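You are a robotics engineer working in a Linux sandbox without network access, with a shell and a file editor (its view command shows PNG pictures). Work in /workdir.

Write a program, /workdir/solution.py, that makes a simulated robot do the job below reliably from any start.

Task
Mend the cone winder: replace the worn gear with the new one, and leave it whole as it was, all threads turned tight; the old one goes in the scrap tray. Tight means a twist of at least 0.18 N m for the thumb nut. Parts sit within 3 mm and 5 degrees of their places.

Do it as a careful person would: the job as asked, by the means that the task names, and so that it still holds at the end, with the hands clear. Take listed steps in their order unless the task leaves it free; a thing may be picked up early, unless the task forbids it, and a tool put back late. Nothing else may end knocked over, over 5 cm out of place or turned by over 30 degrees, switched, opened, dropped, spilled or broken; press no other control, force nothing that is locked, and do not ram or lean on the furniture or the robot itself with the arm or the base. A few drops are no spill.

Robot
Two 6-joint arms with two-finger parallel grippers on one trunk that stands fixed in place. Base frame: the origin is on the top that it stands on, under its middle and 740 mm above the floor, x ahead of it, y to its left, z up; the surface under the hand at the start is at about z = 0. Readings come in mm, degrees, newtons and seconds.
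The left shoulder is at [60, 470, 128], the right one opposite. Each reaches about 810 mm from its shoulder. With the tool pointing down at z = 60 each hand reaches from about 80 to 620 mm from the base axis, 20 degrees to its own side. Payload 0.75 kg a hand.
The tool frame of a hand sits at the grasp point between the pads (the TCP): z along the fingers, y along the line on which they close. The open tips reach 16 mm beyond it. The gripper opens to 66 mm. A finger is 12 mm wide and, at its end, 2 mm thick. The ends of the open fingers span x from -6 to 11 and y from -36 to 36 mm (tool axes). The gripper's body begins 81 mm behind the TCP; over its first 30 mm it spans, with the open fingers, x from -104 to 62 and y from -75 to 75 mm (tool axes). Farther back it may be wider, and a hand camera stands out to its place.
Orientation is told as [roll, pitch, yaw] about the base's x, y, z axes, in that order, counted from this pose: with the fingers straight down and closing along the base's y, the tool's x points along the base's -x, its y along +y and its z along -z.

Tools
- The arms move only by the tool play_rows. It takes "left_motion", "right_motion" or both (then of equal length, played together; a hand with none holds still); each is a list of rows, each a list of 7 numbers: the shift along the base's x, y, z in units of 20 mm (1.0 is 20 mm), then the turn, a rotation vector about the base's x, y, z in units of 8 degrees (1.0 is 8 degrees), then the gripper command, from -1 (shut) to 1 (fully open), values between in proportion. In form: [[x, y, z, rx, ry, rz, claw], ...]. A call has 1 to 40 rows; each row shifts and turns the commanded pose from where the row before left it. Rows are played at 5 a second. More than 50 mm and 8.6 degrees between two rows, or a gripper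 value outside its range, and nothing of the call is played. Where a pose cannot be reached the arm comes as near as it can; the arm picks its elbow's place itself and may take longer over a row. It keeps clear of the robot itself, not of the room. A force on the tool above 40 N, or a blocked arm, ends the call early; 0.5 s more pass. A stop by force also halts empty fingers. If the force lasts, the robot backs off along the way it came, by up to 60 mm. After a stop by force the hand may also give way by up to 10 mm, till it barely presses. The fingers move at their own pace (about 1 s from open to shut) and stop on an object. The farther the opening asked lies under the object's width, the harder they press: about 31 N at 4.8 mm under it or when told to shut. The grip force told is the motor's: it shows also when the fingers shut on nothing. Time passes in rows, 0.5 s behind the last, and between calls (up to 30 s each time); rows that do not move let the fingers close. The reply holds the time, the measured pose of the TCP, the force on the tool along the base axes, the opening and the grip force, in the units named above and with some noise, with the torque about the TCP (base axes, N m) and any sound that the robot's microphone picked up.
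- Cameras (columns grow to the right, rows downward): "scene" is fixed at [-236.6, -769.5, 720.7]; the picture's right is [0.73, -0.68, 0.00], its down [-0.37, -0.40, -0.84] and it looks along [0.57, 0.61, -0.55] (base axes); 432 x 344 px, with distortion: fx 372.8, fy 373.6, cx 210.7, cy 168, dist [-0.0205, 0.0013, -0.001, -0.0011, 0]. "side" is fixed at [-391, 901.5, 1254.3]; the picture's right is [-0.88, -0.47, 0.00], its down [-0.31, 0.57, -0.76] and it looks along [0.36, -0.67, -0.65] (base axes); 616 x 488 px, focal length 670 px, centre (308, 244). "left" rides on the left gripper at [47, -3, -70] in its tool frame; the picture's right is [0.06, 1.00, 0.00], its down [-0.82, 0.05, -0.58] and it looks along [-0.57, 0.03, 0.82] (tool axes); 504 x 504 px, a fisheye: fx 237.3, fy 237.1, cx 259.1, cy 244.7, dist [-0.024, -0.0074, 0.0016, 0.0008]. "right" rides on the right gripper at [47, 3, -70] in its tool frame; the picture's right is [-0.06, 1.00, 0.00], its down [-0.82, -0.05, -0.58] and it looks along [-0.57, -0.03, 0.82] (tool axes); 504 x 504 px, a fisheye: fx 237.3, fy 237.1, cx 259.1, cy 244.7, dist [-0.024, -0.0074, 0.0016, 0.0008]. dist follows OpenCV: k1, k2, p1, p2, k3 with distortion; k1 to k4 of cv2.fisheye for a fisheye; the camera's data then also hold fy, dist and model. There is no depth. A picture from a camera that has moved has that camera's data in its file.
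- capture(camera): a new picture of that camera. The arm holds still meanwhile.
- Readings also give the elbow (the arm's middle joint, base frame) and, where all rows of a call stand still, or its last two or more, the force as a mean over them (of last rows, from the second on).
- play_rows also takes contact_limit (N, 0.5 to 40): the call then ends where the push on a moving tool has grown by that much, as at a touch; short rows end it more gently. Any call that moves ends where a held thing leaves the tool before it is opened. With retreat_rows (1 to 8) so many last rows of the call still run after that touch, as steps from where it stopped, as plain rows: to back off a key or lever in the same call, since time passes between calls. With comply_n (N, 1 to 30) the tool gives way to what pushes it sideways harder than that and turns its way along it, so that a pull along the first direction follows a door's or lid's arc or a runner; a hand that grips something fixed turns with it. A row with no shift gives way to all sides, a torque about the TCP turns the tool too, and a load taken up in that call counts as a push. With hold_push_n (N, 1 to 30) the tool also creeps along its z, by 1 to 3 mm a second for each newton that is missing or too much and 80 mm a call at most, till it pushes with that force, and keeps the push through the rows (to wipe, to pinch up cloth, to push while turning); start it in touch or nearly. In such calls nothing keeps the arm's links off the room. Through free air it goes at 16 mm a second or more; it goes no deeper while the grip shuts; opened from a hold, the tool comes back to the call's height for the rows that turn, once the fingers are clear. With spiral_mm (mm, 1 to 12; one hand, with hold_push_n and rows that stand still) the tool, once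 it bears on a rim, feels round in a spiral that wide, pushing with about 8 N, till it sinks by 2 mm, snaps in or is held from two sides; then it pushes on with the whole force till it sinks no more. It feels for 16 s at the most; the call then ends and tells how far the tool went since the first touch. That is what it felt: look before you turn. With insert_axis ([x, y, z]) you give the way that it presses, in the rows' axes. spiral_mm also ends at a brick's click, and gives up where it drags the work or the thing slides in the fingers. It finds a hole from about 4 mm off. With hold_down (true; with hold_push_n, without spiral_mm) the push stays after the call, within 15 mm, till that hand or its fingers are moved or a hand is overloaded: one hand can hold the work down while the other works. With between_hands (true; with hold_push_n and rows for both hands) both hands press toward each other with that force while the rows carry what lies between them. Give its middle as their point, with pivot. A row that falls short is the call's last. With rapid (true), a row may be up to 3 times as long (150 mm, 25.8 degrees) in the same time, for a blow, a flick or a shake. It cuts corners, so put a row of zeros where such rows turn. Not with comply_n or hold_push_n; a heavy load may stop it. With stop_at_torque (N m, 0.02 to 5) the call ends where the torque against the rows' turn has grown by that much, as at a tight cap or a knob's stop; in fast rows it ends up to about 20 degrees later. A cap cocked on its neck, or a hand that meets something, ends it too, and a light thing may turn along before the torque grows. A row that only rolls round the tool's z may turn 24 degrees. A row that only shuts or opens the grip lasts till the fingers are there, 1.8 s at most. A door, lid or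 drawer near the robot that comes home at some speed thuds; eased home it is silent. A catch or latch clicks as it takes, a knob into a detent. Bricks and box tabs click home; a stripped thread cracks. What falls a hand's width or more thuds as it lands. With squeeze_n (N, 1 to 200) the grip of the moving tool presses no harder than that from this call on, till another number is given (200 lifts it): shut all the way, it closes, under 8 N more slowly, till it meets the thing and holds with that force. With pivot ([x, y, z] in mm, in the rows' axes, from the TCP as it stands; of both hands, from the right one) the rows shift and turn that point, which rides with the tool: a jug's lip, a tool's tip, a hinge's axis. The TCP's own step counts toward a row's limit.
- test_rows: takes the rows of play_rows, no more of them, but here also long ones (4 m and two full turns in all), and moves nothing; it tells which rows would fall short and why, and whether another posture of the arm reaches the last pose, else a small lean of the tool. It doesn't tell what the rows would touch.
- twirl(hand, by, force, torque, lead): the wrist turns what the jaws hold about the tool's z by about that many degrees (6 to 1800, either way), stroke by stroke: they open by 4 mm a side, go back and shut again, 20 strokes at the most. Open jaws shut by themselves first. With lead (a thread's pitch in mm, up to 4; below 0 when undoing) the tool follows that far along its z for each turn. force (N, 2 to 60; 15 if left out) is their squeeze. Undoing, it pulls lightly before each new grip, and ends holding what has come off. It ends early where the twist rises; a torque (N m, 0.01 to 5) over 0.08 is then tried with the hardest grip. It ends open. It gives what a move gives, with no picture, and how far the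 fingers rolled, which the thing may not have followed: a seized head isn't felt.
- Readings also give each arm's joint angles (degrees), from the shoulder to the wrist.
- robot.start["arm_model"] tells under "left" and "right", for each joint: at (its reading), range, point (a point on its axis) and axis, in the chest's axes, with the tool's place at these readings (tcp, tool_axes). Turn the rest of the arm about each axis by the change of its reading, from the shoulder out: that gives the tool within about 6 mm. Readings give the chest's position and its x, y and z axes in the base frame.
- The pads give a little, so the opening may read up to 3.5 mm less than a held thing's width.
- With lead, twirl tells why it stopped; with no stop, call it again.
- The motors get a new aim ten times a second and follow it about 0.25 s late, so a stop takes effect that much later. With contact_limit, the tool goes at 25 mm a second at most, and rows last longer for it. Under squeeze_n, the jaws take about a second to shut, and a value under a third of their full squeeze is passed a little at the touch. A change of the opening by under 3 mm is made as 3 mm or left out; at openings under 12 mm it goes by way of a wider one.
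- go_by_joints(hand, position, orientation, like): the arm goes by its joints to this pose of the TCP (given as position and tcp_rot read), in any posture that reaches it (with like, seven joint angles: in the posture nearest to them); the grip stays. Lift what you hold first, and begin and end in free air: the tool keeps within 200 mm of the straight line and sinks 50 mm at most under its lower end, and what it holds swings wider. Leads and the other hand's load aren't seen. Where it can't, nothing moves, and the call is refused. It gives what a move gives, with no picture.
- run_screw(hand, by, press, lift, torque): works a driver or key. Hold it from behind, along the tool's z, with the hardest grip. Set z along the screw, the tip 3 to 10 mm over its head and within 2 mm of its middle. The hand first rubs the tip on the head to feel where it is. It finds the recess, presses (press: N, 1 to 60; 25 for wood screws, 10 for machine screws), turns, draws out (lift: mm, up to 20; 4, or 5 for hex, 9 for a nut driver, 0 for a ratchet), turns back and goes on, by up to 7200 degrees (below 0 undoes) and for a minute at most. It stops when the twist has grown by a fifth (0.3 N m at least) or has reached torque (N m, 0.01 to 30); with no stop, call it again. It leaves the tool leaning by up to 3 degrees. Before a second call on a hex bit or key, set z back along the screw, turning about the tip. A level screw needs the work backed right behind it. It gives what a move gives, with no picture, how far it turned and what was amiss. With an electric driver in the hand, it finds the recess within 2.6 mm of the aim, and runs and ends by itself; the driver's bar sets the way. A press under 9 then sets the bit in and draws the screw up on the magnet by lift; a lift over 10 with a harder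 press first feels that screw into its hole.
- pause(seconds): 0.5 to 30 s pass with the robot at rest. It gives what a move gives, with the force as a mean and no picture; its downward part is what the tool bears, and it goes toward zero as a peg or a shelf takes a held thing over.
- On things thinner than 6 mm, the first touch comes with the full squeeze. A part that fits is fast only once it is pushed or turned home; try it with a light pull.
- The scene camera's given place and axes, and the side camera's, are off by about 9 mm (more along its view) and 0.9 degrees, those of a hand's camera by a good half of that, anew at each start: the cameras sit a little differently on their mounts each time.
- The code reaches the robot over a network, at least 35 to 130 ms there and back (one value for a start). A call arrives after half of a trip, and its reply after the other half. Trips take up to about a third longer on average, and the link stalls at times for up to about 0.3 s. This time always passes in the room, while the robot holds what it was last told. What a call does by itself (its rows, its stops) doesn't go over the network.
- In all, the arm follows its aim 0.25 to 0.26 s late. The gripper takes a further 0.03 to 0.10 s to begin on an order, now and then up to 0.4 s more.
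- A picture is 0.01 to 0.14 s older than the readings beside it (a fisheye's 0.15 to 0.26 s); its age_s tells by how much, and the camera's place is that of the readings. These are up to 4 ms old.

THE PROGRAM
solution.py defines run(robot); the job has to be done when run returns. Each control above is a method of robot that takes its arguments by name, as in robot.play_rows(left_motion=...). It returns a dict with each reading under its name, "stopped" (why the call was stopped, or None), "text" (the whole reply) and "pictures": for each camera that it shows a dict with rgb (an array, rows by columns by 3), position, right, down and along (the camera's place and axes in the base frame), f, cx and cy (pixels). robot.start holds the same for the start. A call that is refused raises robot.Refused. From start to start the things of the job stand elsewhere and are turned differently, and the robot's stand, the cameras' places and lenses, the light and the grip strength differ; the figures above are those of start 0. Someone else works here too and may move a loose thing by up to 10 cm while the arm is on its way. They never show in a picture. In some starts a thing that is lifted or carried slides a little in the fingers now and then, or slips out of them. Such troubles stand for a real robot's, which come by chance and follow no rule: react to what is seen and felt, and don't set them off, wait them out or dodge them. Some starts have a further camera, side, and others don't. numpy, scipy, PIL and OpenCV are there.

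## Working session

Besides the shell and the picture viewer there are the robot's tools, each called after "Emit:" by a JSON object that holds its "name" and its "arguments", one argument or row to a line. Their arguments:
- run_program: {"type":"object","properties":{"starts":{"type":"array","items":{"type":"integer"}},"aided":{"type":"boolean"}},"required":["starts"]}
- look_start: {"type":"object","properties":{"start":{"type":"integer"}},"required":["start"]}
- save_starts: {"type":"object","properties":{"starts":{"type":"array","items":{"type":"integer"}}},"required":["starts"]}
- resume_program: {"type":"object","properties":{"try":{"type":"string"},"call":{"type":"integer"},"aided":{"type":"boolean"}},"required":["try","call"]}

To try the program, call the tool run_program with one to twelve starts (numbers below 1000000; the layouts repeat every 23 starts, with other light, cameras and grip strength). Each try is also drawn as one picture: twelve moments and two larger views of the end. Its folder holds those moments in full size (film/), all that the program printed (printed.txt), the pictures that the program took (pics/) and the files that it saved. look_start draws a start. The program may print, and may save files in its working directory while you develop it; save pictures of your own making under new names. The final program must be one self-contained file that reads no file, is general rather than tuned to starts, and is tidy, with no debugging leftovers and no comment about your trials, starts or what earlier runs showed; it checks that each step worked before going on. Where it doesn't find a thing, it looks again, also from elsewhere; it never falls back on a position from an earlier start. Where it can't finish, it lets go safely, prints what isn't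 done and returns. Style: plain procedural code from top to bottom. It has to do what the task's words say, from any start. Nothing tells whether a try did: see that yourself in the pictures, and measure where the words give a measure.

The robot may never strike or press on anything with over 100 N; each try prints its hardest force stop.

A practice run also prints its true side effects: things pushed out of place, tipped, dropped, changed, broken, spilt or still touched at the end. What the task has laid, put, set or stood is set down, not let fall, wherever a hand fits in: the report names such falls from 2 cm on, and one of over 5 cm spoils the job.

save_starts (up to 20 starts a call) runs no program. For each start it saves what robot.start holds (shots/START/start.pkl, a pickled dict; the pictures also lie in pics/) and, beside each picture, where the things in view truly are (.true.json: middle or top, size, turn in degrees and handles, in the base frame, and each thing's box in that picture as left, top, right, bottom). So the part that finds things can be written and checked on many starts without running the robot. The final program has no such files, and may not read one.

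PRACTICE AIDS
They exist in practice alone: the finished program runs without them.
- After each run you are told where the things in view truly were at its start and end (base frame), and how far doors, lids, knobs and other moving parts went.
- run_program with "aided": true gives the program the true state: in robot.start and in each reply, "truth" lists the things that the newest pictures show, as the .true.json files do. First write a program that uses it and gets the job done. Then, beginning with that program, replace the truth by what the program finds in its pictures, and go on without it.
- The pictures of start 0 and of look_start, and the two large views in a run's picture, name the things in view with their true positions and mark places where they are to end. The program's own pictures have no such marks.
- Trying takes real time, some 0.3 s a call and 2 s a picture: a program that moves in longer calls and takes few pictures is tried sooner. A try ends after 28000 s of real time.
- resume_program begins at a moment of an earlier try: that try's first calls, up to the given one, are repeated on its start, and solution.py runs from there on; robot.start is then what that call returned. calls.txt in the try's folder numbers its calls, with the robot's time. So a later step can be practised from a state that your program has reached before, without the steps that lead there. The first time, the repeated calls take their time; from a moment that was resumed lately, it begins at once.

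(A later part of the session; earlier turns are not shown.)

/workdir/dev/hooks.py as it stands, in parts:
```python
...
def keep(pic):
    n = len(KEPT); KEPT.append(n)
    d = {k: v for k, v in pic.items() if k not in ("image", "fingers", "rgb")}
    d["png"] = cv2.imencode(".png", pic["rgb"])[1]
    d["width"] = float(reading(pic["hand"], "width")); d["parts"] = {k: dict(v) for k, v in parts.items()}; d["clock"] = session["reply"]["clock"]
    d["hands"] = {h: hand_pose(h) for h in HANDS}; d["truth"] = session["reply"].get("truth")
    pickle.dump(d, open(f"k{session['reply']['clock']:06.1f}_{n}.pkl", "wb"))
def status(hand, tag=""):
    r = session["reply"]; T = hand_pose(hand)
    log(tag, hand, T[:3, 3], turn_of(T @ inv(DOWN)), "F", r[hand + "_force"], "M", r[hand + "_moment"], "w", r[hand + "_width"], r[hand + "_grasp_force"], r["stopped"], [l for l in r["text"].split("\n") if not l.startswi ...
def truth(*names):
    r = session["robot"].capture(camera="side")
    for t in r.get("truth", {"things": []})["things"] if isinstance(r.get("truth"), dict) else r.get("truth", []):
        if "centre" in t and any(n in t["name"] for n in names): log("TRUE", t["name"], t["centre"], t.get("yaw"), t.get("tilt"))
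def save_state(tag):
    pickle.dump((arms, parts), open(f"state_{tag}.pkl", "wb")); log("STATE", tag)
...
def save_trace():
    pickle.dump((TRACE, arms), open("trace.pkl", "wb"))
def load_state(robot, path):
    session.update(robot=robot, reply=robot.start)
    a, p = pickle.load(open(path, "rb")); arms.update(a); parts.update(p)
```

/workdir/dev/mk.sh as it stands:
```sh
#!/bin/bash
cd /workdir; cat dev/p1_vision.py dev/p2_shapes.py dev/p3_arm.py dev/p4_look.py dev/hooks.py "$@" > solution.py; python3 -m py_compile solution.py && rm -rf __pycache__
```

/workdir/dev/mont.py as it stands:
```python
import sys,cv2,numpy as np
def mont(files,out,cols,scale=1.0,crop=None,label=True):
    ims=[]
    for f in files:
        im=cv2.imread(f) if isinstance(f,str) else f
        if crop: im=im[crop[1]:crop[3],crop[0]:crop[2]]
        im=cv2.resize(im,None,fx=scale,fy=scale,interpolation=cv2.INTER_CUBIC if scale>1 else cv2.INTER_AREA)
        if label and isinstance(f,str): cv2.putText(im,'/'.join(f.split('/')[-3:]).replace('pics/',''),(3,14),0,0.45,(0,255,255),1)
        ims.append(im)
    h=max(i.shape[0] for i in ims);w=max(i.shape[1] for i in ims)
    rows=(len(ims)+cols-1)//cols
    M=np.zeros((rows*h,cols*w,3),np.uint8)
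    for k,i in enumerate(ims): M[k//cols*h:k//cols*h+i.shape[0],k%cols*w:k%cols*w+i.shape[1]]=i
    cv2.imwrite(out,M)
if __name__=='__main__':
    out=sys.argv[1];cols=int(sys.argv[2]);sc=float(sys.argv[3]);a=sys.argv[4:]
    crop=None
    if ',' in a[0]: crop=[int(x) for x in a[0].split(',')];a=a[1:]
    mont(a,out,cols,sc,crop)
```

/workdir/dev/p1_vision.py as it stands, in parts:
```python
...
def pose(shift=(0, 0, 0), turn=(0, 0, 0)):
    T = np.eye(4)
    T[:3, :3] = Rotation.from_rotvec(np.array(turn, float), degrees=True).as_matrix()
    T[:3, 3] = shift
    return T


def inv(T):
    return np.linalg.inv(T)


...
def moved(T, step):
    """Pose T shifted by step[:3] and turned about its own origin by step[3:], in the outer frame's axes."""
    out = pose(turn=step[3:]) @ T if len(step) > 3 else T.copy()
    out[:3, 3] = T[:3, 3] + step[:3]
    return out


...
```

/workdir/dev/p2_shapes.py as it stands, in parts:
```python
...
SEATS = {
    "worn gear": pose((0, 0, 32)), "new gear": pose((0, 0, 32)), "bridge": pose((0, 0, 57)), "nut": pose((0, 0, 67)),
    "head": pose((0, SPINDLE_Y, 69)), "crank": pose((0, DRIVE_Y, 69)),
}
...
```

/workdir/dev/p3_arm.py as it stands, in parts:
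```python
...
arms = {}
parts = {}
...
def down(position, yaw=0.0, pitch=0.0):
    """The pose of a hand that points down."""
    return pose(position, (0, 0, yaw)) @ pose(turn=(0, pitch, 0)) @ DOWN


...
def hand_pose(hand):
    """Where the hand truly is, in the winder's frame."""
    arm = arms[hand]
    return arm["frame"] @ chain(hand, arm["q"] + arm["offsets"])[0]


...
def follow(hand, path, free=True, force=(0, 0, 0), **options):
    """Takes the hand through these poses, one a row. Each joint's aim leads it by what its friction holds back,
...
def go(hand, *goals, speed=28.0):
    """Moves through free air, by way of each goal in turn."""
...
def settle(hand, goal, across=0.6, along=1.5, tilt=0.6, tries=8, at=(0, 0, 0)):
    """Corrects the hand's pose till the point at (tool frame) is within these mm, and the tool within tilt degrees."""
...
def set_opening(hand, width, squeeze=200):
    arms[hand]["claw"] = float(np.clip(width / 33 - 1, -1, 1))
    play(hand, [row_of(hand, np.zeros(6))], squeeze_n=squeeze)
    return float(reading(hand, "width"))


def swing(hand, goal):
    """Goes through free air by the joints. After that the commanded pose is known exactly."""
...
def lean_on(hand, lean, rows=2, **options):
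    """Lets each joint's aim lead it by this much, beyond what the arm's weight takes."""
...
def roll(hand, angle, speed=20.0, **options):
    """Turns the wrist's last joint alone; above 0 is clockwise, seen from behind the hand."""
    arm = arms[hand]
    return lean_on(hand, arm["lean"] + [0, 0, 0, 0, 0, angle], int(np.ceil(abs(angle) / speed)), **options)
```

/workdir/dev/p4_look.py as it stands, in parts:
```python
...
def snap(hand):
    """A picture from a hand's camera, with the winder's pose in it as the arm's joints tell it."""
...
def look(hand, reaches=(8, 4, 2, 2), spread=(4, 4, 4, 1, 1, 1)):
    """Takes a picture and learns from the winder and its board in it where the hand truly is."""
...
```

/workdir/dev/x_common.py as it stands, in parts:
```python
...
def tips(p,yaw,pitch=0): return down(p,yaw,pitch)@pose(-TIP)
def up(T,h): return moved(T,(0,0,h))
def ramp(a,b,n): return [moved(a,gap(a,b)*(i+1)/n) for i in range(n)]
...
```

Emit:
{"name": "resume_program", "arguments": {
  "try": "012_start0",
  "call": 100,
  "aided": true
}}

```text
start 0: the program crashed; ended at 268 s after 98 calls; force stops 0; side effects: none; picture: runs/017_start0/film.png
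truly, at the start (base frame, mm): drive gear middle [255.0, 82.0, 58.0], turned -90.0 degrees; spindle gear middle [255.0, -40.0, 58.0], turned -90.0 degrees; new gear middle [208.0, -172.0, 23.0], turned -121.0 degrees; bridge plate middle [255.0, 30.0, 62.0], turned -90.0 degrees; thumb nut middle [255.0, 10.0, 75.0], turned -90.0 degrees; winding head middle [255.0, -40.0, 104.0], turned -90.0 degrees; winder crank middle [255.0, 99.0, 96.0], turned -90.0 degrees; worn gear middle [255.0, 10.0, 44.0], turned -84.0 degrees; scrap tray top [270.0, -340.0, 15.0], turned -90.0 degrees; cone winder base middle [255.0, 30.0, 44.0], turned -90.0 degrees; cone winder project board middle [320.0, -70.0, 6.0], turned -90.0 degrees; scrap tray middle [270.0, -340.0, 22.0], turned -90.0 degrees; cone winder leaflet middle [574.0, -405.0, 133.0], turned -90.0 degrees; paper tape roll middle [650.0, 220.0, 8.0], turned -90.0 degrees; blue t-shirt middle [422.0, 421.0, 34.0], its own corners (two of the hem, then the upper outer ends) [[422.0, 352.0, 2.0], [422.0, 409.0, 1.0], [516.0, 450.0, 1.0], [340.0, 362.0, 5.0]], the middle of its top edge [427.0, 512.0, 2.0], 21% lying open; ribbon reel middle [640.0, 315.0, 11.0], turned -20.0 degrees
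truly, at the end (base frame, mm): drive gear middle [253.0, 74.0, 58.0], turned -92.0 degrees; spindle gear middle [251.0, -48.0, 58.0], turned -91.0 degrees; new gear middle [208.0, -172.0, 23.0], turned -121.0 degrees; bridge plate middle [252.0, 22.0, 62.0], turned -91.0 degrees; thumb nut middle [391.0, 0.0, 25.0], turned 142.0 degrees; winding head middle [363.0, -138.0, 46.0], turned -91.0 degrees; winder crank middle [244.0, 240.0, 33.0], turned -89.0 degrees; worn gear middle [252.0, 2.0, 44.0], turned -85.0 degrees; scrap tray top [270.0, -340.0, 15.0], turned -90.0 degrees; cone winder project board middle [320.0, -70.0, 6.0], turned -90.0 degrees; cone winder base middle [252.0, 22.0, 44.0], turned -91.0 degrees; blue t-shirt middle [422.0, 421.0, 34.0], its own corners (two of the hem, then the upper outer ends) [[422.0, 352.0, 2.0], [422.0, 409.0, 1.0], [516.0, 450.0, 1.0], [340.0, 362.0, 5.0]], the middle of its top edge [427.0, 512.0, 2.0], 21% lying open; scrap tray middle [270.0, -340.0, 22.0], turned -90.0 degrees; paper tape roll middle [650.0, 220.0, 8.0], turned -90.0 degrees; cone winder leaflet middle [574.0, -405.0, 133.0], turned -90.0 degrees; ribbon reel middle [640.0, 315.0, 11.0], turned -20.0 degrees
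7.0 0
[213] pull right [-3.94 -7.45 94.95] [  -2.79   -3.18 -127.6 ] F [-2.4, -4.9, -15.9] M [0.23, 0.06, -0.03] w 25.4 31.3 None []
[213] TRUE thumb nut [253.0, 4.0, 80.0] 128.0 0
[222] shut right [-2.83 -9.54 94.66] [ -3.23  -2.92 -97.21] F [-1.9, -3.3, 0.1] M [0.07, -0.03, 0.04] w 25.4 31.3 None []
[227] rolled right [-5.36 -9.63 96.46] [  -3.28   -4.19 -127.94] F [-4.4, -9.0, 0.8] M [0.04, -0.01, -0.02] w 25.5 30.7 None []
[227] TRUE thumb nut [252.0, 3.0, 81.0] 97.0 0
[228] pull right [-5.15 -9.64 96.46] [  -3.3    -4.12 -127.35] F [-2.9, -3.1, -10.0] M [0.15, 0.02, 0.0] w 25.5 31.1 None []
[228] TRUE thumb nut [252.0, 3.0, 82.0] 98.0 0
[238] shut right [ -3.65 -10.42  96.62] [ -3.56  -3.22 -97.01] F [-0.7, -2.8, -0.2] M [0.05, 0.04, -0.01] w 25.4 31.3 None []
[243] rolled right [-5.38 -9.39 98.68] [  -2.99   -4.48 -127.72] F [-2.5, -2.7, 6.7] M [0.17, -0.03, -0.02] w 25.4 30.9 None []
[243] TRUE thumb nut [252.0, 2.0, 83.0] 68.0 7
[245] pull right [-4.17 -9.19 99.3 ] [  -2.94   -4.26 -126.84] F [0.7, 3.4, 1.0] M [-0.1, 0.06, -0.02] w 25.4 30.9 None []
[245] TRUE thumb nut [253.0, 3.0, 84.0] 69.0 7
[253] shut right [-3.18 -8.76 99.67] [ -3.08  -3.43 -96.69] F [-1.4, 2.5, 0.2] M [-0.07, 0.04, 0.02] w 25.4 30.7 None []
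[258] rolled right [ -2.9   -6.93 102.7 ] [  -2.07   -4.08 -127.15] F [-1.5, -0.1, -0.1] M [-0.03, 0.07, 0.01] w 25.4 31.3 None []
[258] TRUE thumb nut [253.0, 3.0, 85.0] 40.0 2
[260] pull right [  0.53  -7.68 107.84] [  -1.79   -4.38 -127.14] F [-0.4, -1.4, -2.2] M [0.0, -0.03, -0.02] w 25.2 31.1 None []
[260] TRUE thumb nut [256.0, 2.0, 88.0] 38.0 2
[261] look right 222 0.54 [ 2.87 -0.18 -1.27  0.95  0.07  0.5 ] [  1.29  -7.83 119.07]
[263] TRUE thumb nut [256.0, 1.0, 124.0] 42.0 2
[265] look right 256 0.59 [3.85 0.42 0.88 0.83 0.68 0.88] [  1.74  -7.29 148.65]
Traceback (most recent call last):
  File "solution.py", line 783, in run
    go(h,down((100,-60,100),30)); P=pose((100,-60,11)); G=down((100,-60,11+23.5),30)
    ~~^^^^^^^^^^^^^^^^^^^^^^^^^^
  File "solution.py", line 489, in go
    raise Unfinished(f"the {hand} arm was stopped on its way ({stopped})")
<run_path>.Unfinished: the right arm was stopped on its way (stopped in row 6 (right hand): the held thing left the tool; the commanded pose is now the measured one)
```

```bash
cd /workdir && cat runs/017_start0/printed.txt | cut -c1-150 | head -52
```

```text
[132] look right 520 0.96 [ 0.55 -0.31 -0.25  0.    0.09  0.06] [  1.34   0.18 149.36]
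[134] look right 398 0.92 [-0.02 -0.39 -0.1  -0.01  0.03 -0.03] [-0.33 -1.76 94.36]
[141] look right 392 0.91 [-0.2   0.14  0.04  0.   -0.01 -0.01] [ 0.33  0.16 90.94]
[141] at right [ 0.12  0.3  90.98] [ -0.02   0.11 -85.18] F [-3.4, -6.0, -0.8] M [0.07, -0.08, 0.04] w 39.8 0.0 None []
[144] shut right [ 0.25  0.53 90.91] [  0.02  -0.06 -98.16] F [1.8, 2.9, 1.1] M [-0.02, 0.02, 0.02] w 25.4 30.9 None []
[150] rolled right [ 0.56  0.13 92.07] [  -0.25   -0.14 -128.25] F [-1.4, -1.9, 1.5] M [-0.02, -0.11, -0.01] w 25.4 31.2 None []
[150] TRUE thumb nut [255.0, 10.0, 76.0] -118.0 0
[151] pull right [ 0.17 -0.67 92.43] [  -0.59   -0.32 -127.96] F [-1.9, -2.8, -17.0] M [0.11, -0.09, -0.03] w 25.4 31.1 None []
[151] TRUE thumb nut [255.0, 9.0, 76.0] -117.0 0
[160] shut right [-0.34 -1.56 92.59] [ -0.83  -0.66 -97.79] F [-2.4, -1.8, -0.1] M [-0.08, -0.02, 0.01] w 25.5 31.0 None []
[165] rolled right [-0.74 -1.65 93.89] [  -0.78   -0.77 -128.66] F [-1.9, -2.0, 3.2] M [0.04, -0.1, -0.01] w 25.3 31.3 None []
[165] TRUE thumb nut [255.0, 9.0, 77.0] -145.0 0
[166] pull right [-0.94 -2.05 94.06] [  -0.98   -0.93 -127.86] F [-1.5, -2.5, -15.7] M [0.17, -0.08, -0.05] w 25.3 31.2 None []
[166] TRUE thumb nut [254.0, 8.0, 77.0] -144.0 0
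[175] shut right [-0.93 -3.46 93.03] [ -1.33  -0.97 -97.3 ] F [0.6, 2.1, -0.2] M [-0.04, 0.03, 0.05] w 25.4 30.8 None []
[180] rolled right [-1.54 -3.15 94.2 ] [  -1.33   -1.36 -127.95] F [-1.9, -0.7, 4.4] M [0.07, -0.13, -0.02] w 25.4 31.6 None []
[180] TRUE thumb nut [254.0, 8.0, 78.0] -173.0 0
[181] pull right [-1.34 -3.15 94.2 ] [  -1.31   -1.39 -127.45] F [0.1, 3.2, -5.1] M [0.15, -0.14, -0.03] w 25.4 31.4 None []
[181] TRUE thumb nut [254.0, 8.0, 78.0] -173.0 0
[190] shut right [-1.   -5.68 93.23] [ -2.08  -1.28 -98.02] F [-2.0, -3.5, -0.6] M [0.05, 0.07, 0.01] w 25.4 31.2 None []
[195] rolled right [-3.53 -6.57 94.13] [  -2.48   -2.41 -128.43] F [-6.3, -10.0, -1.5] M [-0.11, -0.07, -0.03] w 25.4 31.1 None []
[195] TRUE thumb nut [254.0, 6.0, 79.0] 157.0 0
[196] pull right [-3.32 -6.57 94.13] [  -2.51   -2.34 -127.94] F [-2.9, 0.1, -9.0] M [0.16, 0.06, 0.0] w 25.4 31.0 None []
[196] TRUE thumb nut [254.0, 6.0, 79.0] 157.0 0
[206] shut right [-1.81 -7.36 93.61] [ -2.27  -1.78 -97.31] F [-0.8, -1.9, -0.1] M [0.05, -0.03, 0.01] w 25.4 31.0 None []
[212] rolled right [-4.04 -7.55 94.91] [  -2.53   -2.87 -128.11] F [-3.0, -5.1, 6.3] M [-0.05, 0.02, -0.06] w 25.4 31.4 None []
[212] TRUE thumb nut [253.0, 4.0, 80.0] 127.0 0
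[213] pull right [-3.94 -7.45 94.95] [  -2.79   -3.18 -127.6 ] F [-2.4, -4.9, -15.9] M [0.23, 0.06, -0.03] w 25.4 31.3 None []
[213] TRUE thumb nut [253.0, 4.0, 80.0] 128.0 0
[222] shut right [-2.83 -9.54 94.66] [ -3.23  -2.92 -97.21] F [-1.9, -3.3, 0.1] M [0.07, -0.03, 0.04] w 25.4 31.3 None []
[227] rolled right [-5.36 -9.63 96.46] [  -3.28   -4.19 -127.94] F [-4.4, -9.0, 0.8] M [0.04, -0.01, -0.02] w 25.5 30.7 None []
[227] TRUE thumb nut [252.0, 3.0, 81.0] 97.0 0
[228] pull right [-5.15 -9.64 96.46] [  -3.3    -4.12 -127.35] F [-2.9, -3.1, -10.0] M [0.15, 0.02, 0.0] w 25.5 31.1 None []
[228] TRUE thumb nut [252.0, 3.0, 82.0] 98.0 0
[238] shut right [ -3.65 -10.42  96.62] [ -3.56  -3.22 -97.01] F [-0.7, -2.8, -0.2] M [0.05, 0.04, -0.01] w 25.4 31.3 None []
[243] rolled right [-5.38 -9.39 98.68] [  -2.99   -4.48 -127.72] F [-2.5, -2.7, 6.7] M [0.17, -0.03, -0.02] w 25.4 30.9 None []
[243] TRUE thumb nut [252.0, 2.0, 83.0] 68.0 7
[245] pull right [-4.17 -9.19 99.3 ] [  -2.94   -4.26 -126.84] F [0.7, 3.4, 1.0] M [-0.1, 0.06, -0.02] w 25.4 30.9 None []
[245] TRUE thumb nut [253.0, 3.0, 84.0] 69.0 7
[253] shut right [-3.18 -8.76 99.67] [ -3.08  -3.43 -96.69] F [-1.4, 2.5, 0.2] M [-0.07, 0.04, 0.02] w 25.4 30.7 None []
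[258] rolled right [ -2.9   -6.93 102.7 ] [  -2.07   -4.08 -127.15] F [-1.5, -0.1, -0.1] M [-0.03, 0.07, 0.01] w 25.4 31.3 None []
[258] TRUE thumb nut [253.0, 3.0, 85.0] 40.0 2
[260] pull right [  0.53  -7.68 107.84] [  -1.79   -4.38 -127.14] F [-0.4, -1.4, -2.2] M [0.0, -0.03, -0.02] w 25.2 31.1 None []
[260] TRUE thumb nut [256.0, 2.0, 88.0] 38.0 2
[261] look right 222 0.54 [ 2.87 -0.18 -1.27  0.95  0.07  0.5 ] [  1.29  -7.83 119.07]
[263] TRUE thumb nut [256.0, 1.0, 124.0] 42.0 2
[265] look right 256 0.59 [3.85 0.42 0.88 0.83 0.68 0.88] [  1.74  -7.29 148.65]
Traceback (most recent call last):
```

```bash
cd /workdir && ls runs/017_start0/pics | grep right.png | tr '\n' ' '; F=$(ls runs/017_start0/pics/*right.png | tail -3); python3 dev/mont.py v/a.png 3 2 140,100,380,320 $F
```

```text
123_right.png 126_right.png 129_right.png 137_right.png 228_right.png 233_right.png 
```

View /workdir/v/a.png

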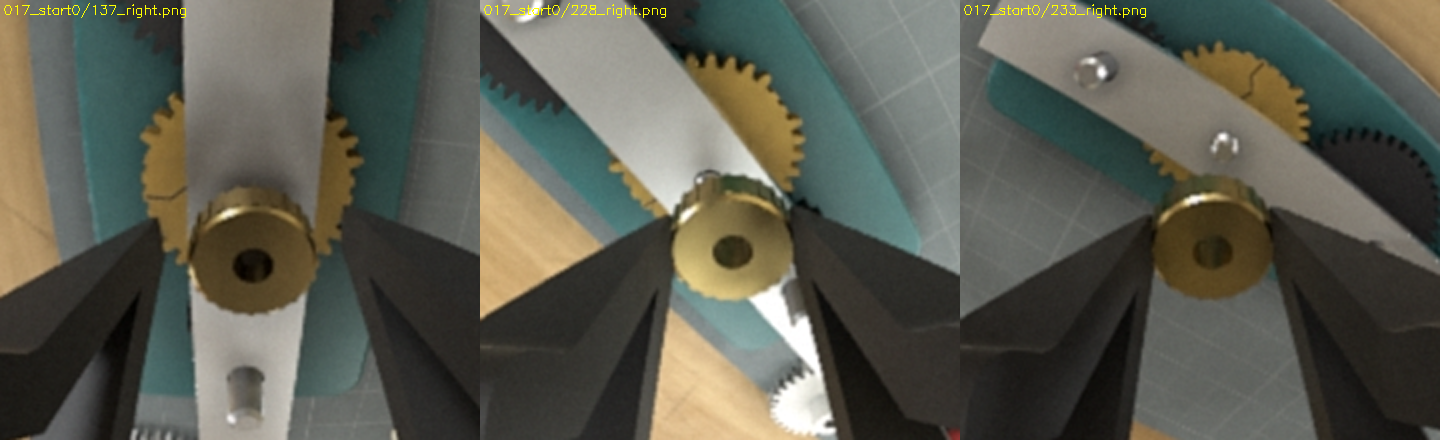

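```bash
cd /workdir && cat > dev/e10.py <<'E'
def run(robot):
    load_state(robot,'/workdir/runs/012_start0/state_nut.pkl')
    parts['crank']['pose']=None; parts['nut']['untouched']=False
    h='right'; arm=arms[h]
    set_opening(h,40)
    z=87; G=down((0,0,z),-95)
    swing(h,down((0,0,150),-95)); look(h); go(h,up(G,6),speed=12); look(h)
    for k in range(10):
        settle(h,down((0,0,z),-95),0.7,1,0.6); look(h); set_opening(h,0); status(h,'shut')
        roll(h,-330); status(h,'rolled'); truth('nut'); z+=1.15; parts['nut']['pose']=pose((0,0,z-20))
        if k>=5:
            T=hand_pose(h); follow(h,ramp(T,up(T,3.5),3),free=False); status(h,'pull'); truth('nut')
            if hand_pose(h)[2,3]>T[2,3]+2.0: break
        lean_on(h,np.zeros(6)); set_opening(h,40); roll(h,330)
    parts['nut'].update(hand=h,pose=pose((0,0,20),(0,180,0)))
    go(h,up(hand_pose(h),15),speed=10); look(h); go(h,up(hand_pose(h),25)); truth('nut'); roll(h,200); look(h)
    save_state('nutup')
    go(h,down((100,-60,100),30)); P=pose((100,-60,11)); G=down((100,-60,11+20),30)
    go(h,up(G,8)); follow(h,ramp(hand_pose(h),up(G,-2),4),free=False); status(h,'put'); lean_on(h,np.zeros(6)); set_opening(h,44); truth('nut'); parts['nut'].update(hand=None,pose=P)
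    go(h,up(G,40)); look(h); go(h,down((40,-60,150),0)); look(h); go(h,down((20,-220,170),0)); look(h)
    h='left'; set_opening(h,50); swing(h,down((0,60,160),85)); look(h)
    G=tips((0,24,59.5),90); go(h,up(G,40)); look(h); go(h,up(G,6),speed=12); look(h); settle(h,G); look(h); lean_on(h,np.zeros(6)); set_opening(h,0); status(h,'shut')
    G=hand_pose(h); parts['bridge'].update(hand=h,untouched=False,pose=inv(G)@SEATS['bridge'])
    for dz in (5,12,20,32,45):
        follow(h,ramp(hand_pose(h),up(G,dz),4),free=False); status(h,'lift'); truth('bridge','base'); keep(snap(h))
    go(h,up(G,60)); look(h); go(h,moved(G,(120,140,60))); look(h); go(h,moved(G,(120,140,-30))); look(h)
    h='right'; go(h,down((30,0,160),0)); look(h); go(h,down((10,0,110),-30)); look(h); go(h,down((10,0,120),60)); look(h)
    save_state('open'); save_trace()
E
dev/mk.sh dev/x_common.py dev/e10.py
```

```text
(no output)
```

Emit:
{"name": "resume_program", "arguments": {
  "try": "012_start0",
  "call": 100,
  "aided": true
}}

```text
start 0: the program ran to its end; ended at 300 s after 134 calls; force stops 0; side effects: winder bridge is still touched; picture: runs/018_start0/film.png
truly, at the start (base frame, mm): drive gear middle [255.0, 82.0, 58.0], turned -90.0 degrees; spindle gear middle [255.0, -40.0, 58.0], turned -90.0 degrees; new gear middle [208.0, -172.0, 23.0], turned -121.0 degrees; bridge plate middle [255.0, 30.0, 62.0], turned -90.0 degrees; thumb nut middle [255.0, 10.0, 75.0], turned -90.0 degrees; winding head middle [255.0, -40.0, 104.0], turned -90.0 degrees; winder crank middle [255.0, 99.0, 96.0], turned -90.0 degrees; worn gear middle [255.0, 10.0, 44.0], turned -84.0 degrees; scrap tray top [270.0, -340.0, 15.0], turned -90.0 degrees; cone winder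 base middle [255.0, 30.0, 44.0], turned -90.0 degrees; cone winder project board middle [320.0, -70.0, 6.0], turned -90.0 degrees; scrap tray middle [270.0, -340.0, 22.0], turned -90.0 degrees; cone winder leaflet middle [574.0, -405.0, 133.0], turned -90.0 degrees; paper tape roll middle [650.0, 220.0, 8.0], turned -90.0 degrees; blue t-shirt middle [422.0, 421.0, 34.0], its own corners (two of the hem, then the upper outer ends) [[422.0, 352.0, 2.0], [422.0, 409.0, 1.0], [516.0, 450.0, 1.0], [340.0, 362.0, 5.0]], the middle of its top edge [427.0, 512.0, 2.0], 21% lying open; ribbon reel middle [640.0, 315.0, 11.0], turned -20.0 degrees
truly, at the end (base frame, mm): drive gear middle [255.0, 82.0, 58.0], turned -92.0 degrees; spindle gear middle [255.0, -40.0, 58.0], turned -90.0 degrees; new gear middle [208.0, -172.0, 23.0], turned -121.0 degrees; bridge plate middle [377.0, 169.0, 34.0], turned -90.0 degrees; thumb nut middle [354.0, -52.0, 19.0], turned -137.0 degrees; winding head middle [363.0, -138.0, 46.0], turned -91.0 degrees; winder crank middle [244.0, 240.0, 33.0], turned -89.0 degrees; worn gear middle [255.0, 10.0, 44.0], turned -84.0 degrees; scrap tray top [270.0, -340.0, 15.0], turned -90.0 degrees; cone winder base middle [255.0, 30.0, 44.0], turned -90.0 degrees; cone winder project board middle [320.0, -70.0, 6.0], turned -90.0 degrees; blue t-shirt middle [422.0, 421.0, 34.0], its own corners (two of the hem, then the upper outer ends) [[422.0, 352.0, 2.0], [422.0, 409.0, 1.0], [516.0, 450.0, 1.0], [340.0, 362.0, 5.0]], the middle of its top edge [427.0, 512.0, 2.0], 21% lying open; paper tape roll middle [650.0, 220.0, 8.0], turned -90.0 degrees; ribbon reel middle [640.0, 315.0, 11.0], turned -20.0 degrees; yarn cake middle [630.0, 430.0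, 30.0], turned -70.0 degrees; scrap tray middle [270.0, -340.0, 22.0], turned -90.0 degrees
 [-4.6, -5.9, 6.4] M [0.08, 0.0, 0.01] w 25.4 30.9 None []
[250] TRUE thumb nut [354.0, -52.0, 19.0] -137.0 0
[252] look right 183 0.93 [ 0.37  0.94 -0.16 -0.07  0.11 -0.06] [ 98.44 -59.38  67.62]
[255] look right 514 0.89 [-0.15 -0.93 -0.12 -0.06 -0.11 -0.01] [ 40.89 -57.44 150.58]
[258] look right 506 0.98 [0.01 0.09 0.34 0.06 0.1  0.04] [  19.76 -218.81  175.92]
[261] look left 494 0.96 [ 0.59 -0.17 -0.07 -0.01  0.13  0.13] [ -0.33  62.6  165.27]
[263] look left 485 0.95 [ 0.39  0.18 -0.51 -0.02  0.01  0.02] [  1.92  27.53 117.68]
[266] look left 397 0.92 [-0.08  0.91 -0.04 -0.06 -0.06  0.02] [-0.47 26.39 79.82]
[268] look left 390 0.92 [ 0.4   0.17 -0.14 -0.02 -0.01  0.02] [-0.77 27.62 74.22]
[271] shut left [ 0.44 27.23 74.42] [ 0.18  0.21 90.16] F [1.3, -1.8, 1.3] M [0.14, 0.1, 0.02] w 29.4 31.2 None []
[272] lift left [ 0.06 27.85 76.69] [ 0.57 -0.03 90.13] F [-0.3, -1.2, -4.1] M [-0.04, -0.05, -0.01] w 29.4 31.5 None []
[272] TRUE bridge plate [254.0, 31.0, 64.0] -90.0 0
[272] TRUE cone winder base [255.0, 30.0, 44.0] -90.0 0
[274] lift left [ 0.04 27.77 82.24] [ 0.88  0.11 90.2 ] F [-0.4, -2.4, -5.5] M [-0.09, -0.03, 0.06] w 29.4 31.2 None []
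[274] TRUE bridge plate [254.0, 31.0, 69.0] -90.0 1
[274] TRUE cone winder base [255.0, 30.0, 44.0] -90.0 0
[276] lift left [ 0.55 28.61 95.6 ] [ 0.63  0.13 90.25] F [-0.6, -0.6, -5.3] M [-0.11, -0.05, 0.0] w 29.4 31.3 None []
[276] TRUE bridge plate [255.0, 31.0, 83.0] -90.0 0
[276] TRUE cone winder base [255.0, 30.0, 44.0] -90.0 0
[279] lift left [  0.08  27.82 106.85] [ 0.51 -0.15 90.42] F [-0.7, 0.9, -4.0] M [-0.07, -0.01, 0.0] w 29.4 31.0 None []
[279] TRUE bridge plate [255.0, 31.0, 94.0] -90.0 0
[279] TRUE cone winder base [255.0, 30.0, 44.0] -90.0 0
[281] lift left [ -0.21  28.63 120.26] [ 0.85  0.45 90.17] F [-0.1, -0.4, -3.9] M [-0.07, -0.05, 0.05] w 29.4 31.1 None []
[281] TRUE bridge plate [254.0, 32.0, 107.0] -90.0 1
[281] TRUE cone winder base [255.0, 30.0, 44.0] -90.0 0
[282] look left 232 0.9 [-0.6  -1.2   0.33  0.03  0.08 -0.05] [ -0.12  29.12 134.03]
[286] look left 186 0.96 [-0.19  0.77  0.26  0.09 -0.35 -0.04] [121.06 168.58 138.87]
[288] look left 93 0.86 [ 0.18  0.01  0.04  0.12 -0.02  0.03] [122.13 165.82  47.04]
[292] look right 394 0.88 [ 0.27 -0.36 -0.01 -0.01 -0.04 -0.02] [ 34.11  -4.29 150.98]
[295] look right 276 0.76 [ 0.42  0.7  -0.35 -0.25  0.07 -0.1 ] [  7.45   2.93 113.14]
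[300] look right 295 0.82 [-0.3  -0.94  0.11  0.34 -0.08  0.19] [  8.41  -1.65 117.19]
[300] STATE open
```

```bash
cd /workdir && cat runs/018_start0/printed.txt | cut -c1-150 | head -42
```

```text
[132] look right 501 0.93 [ 0.64 -0.05 -0.07 -0.02  0.13  0.06] [  1.44  -0.07 148.71]
[134] look right 396 0.89 [-0.18 -0.47 -0.37  0.   -0.03 -0.04] [ 0.85 -0.59 92.72]
[137] look right 379 0.88 [-0.07 -0.23  0.28 -0.03 -0.04  0.03] [ 0.25  0.42 86.28]
[138] shut right [ 0.06  0.46 86.57] [  0.1   -0.22 -94.82] F [1.2, 6.2, 1.3] M [-0.09, -0.13, -0.05] w 25.9 31.2 None []
[142] rolled right [ 0.48  0.06 87.72] [   0.3     0.28 -125.31] F [1.4, 7.1, 1.1] M [0.09, 0.19, -0.02] w 25.9 31.3 None []
[142] TRUE thumb nut [255.0, 10.0, 76.0] -120.0 0
[150] look right 376 0.87 [ 0.08  0.03 -0.31  0.04  0.04 -0.02] [ 0.31 -0.99 87.41]
[152] shut right [ 0.26 -0.51 87.31] [ -0.3   -0.23 -94.75] F [-1.9, -7.9, 0.0] M [0.07, 0.05, -0.01] w 25.9 31.1 None []
[156] rolled right [-0.16 -0.39 87.87] [  -0.37   -0.8  -125.33] F [-1.7, -4.6, 10.5] M [-0.08, -0.05, -0.05] w 25.9 30.8 None []
[156] TRUE thumb nut [255.0, 10.0, 77.0] -150.0 0
[166] look right 391 0.89 [ 0.13  0.06  0.09 -0.03 -0.03  0.  ] [ 0.03  0.43 90.13]
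[168] shut right [ 0.38  0.79 89.85] [  0.12  -0.03 -95.24] F [-2.4, -6.0, 0.9] M [-0.02, 0.01, 0.0] w 25.9 30.5 None []
[172] rolled right [ 0.88  0.7  90.83] [   0.02   -0.2  -126.14] F [-0.4, -2.6, 9.4] M [-0.12, -0.04, -0.03] w 25.6 30.8 None []
[172] TRUE thumb nut [255.0, 10.0, 78.0] -179.0 0
[182] look right 389 0.89 [-0.32 -0.1   0.15  0.    0.03 -0.01] [ 0.44  0.43 90.54]
[184] shut right [ 0.06  0.5  90.91] [  0.08  -0.04 -94.36] F [-1.0, -3.4, 0.2] M [-0.15, 0.07, 0.01] w 25.7 30.8 None []
[188] rolled right [ 0.55  0.42 92.  ] [   0.16   -0.27 -125.34] F [-1.5, -4.8, 4.6] M [0.08, -0.04, -0.05] w 25.6 31.0 None []
[188] TRUE thumb nut [255.0, 10.0, 79.0] 153.0 0
[195] look right 391 0.89 [-0.04 -0.2  -0.3   0.   -0.01  0.03] [ 0.32  0.31 91.88]
[197] shut right [ 0.01  0.12 91.69] [  0.    -0.38 -95.53] F [1.4, 1.5, 0.1] M [0.0, 0.02, -0.01] w 25.5 30.6 None []
[201] rolled right [ 0.53  0.12 92.49] [  -0.     -0.16 -126.43] F [-0.9, -0.5, 6.0] M [-0.02, 0.11, -0.02] w 25.4 30.9 None []
[201] TRUE thumb nut [255.0, 10.0, 80.0] 124.0 0
[209] look right 386 0.88 [ 0.07  0.16  0.22  0.   -0.04 -0.02] [ 0.15 -0.72 91.16]
[210] shut right [ 0.01 -0.25 91.3 ] [ -0.1    0.03 -94.77] F [2.6, 4.7, 0.6] M [-0.07, 0.05, 0.01] w 25.7 31.3 None []
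[214] rolled right [ 0.2  -0.33 92.52] [   0.06    0.02 -125.25] F [0.3, 0.9, 0.3] M [0.15, 0.17, -0.02] w 25.7 30.9 None []
[214] TRUE thumb nut [255.0, 10.0, 81.0] 94.0 0
[216] pull right [ 0.1  -0.73 93.39] [  -0.16   -0.12 -124.66] F [-1.1, -3.3, -14.2] M [0.14, -0.01, -0.03] w 25.5 30.7 None []
[216] TRUE thumb nut [255.0, 10.0, 82.0] 97.0 0
[229] look right 389 0.89 [ 0.17  0.32 -0.01 -0.01  0.08 -0.01] [-1.49 -1.73 93.13]
[231] shut right [ 0.07 -1.4  93.08] [ -0.28  -0.28 -95.27] F [1.3, 0.9, 4.8] M [-0.03, 0.03, 0.02] w 25.4 30.9 None []
[235] rolled right [-0.53 -0.7  93.66] [  -0.32   -0.2  -125.66] F [2.5, -0.1, 8.0] M [-0.01, 0.01, -0.03] w 25.4 31.3 None []
[235] TRUE thumb nut [255.0, 10.0, 82.0] 68.0 0
[236] pull right [-0.74 -0.56 97.14] [  -0.43   -0.27 -125.28] F [0.2, 0.2, -3.2] M [0.07, -0.02, 0.01] w 25.4 31.0 None []
[236] TRUE thumb nut [255.0, 10.0, 86.0] 68.0 0
[238] look right 294 0.74 [0.41 1.43 0.65 0.01 0.16 0.04] [ -1.05  -1.43 112.79]
[240] TRUE thumb nut [254.0, 11.0, 128.0] 68.0 0
[242] look right 343 0.78 [-1.04 -1.04  0.09  0.14 -0.16  0.03] [  0.32   1.64 143.62]
[242] STATE nutup
[248] put right [100.18 -61.18  31.22] [-0.06  0.14 29.8 ] F [-4.6, -5.9, 6.4] M [0.08, 0.0, 0.01] w 25.4 30.9 None []
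[250] TRUE thumb nut [354.0, -52.0, 19.0] -137.0 0
[252] look right 183 0.93 [ 0.37  0.94 -0.16 -0.07  0.11 -0.06] [ 98.44 -59.38  67.62]
[255] look right 514 0.89 [-0.15 -0.93 -0.12 -0.06 -0.11 -0.01] [ 40.89 -57.44 150.58]
```

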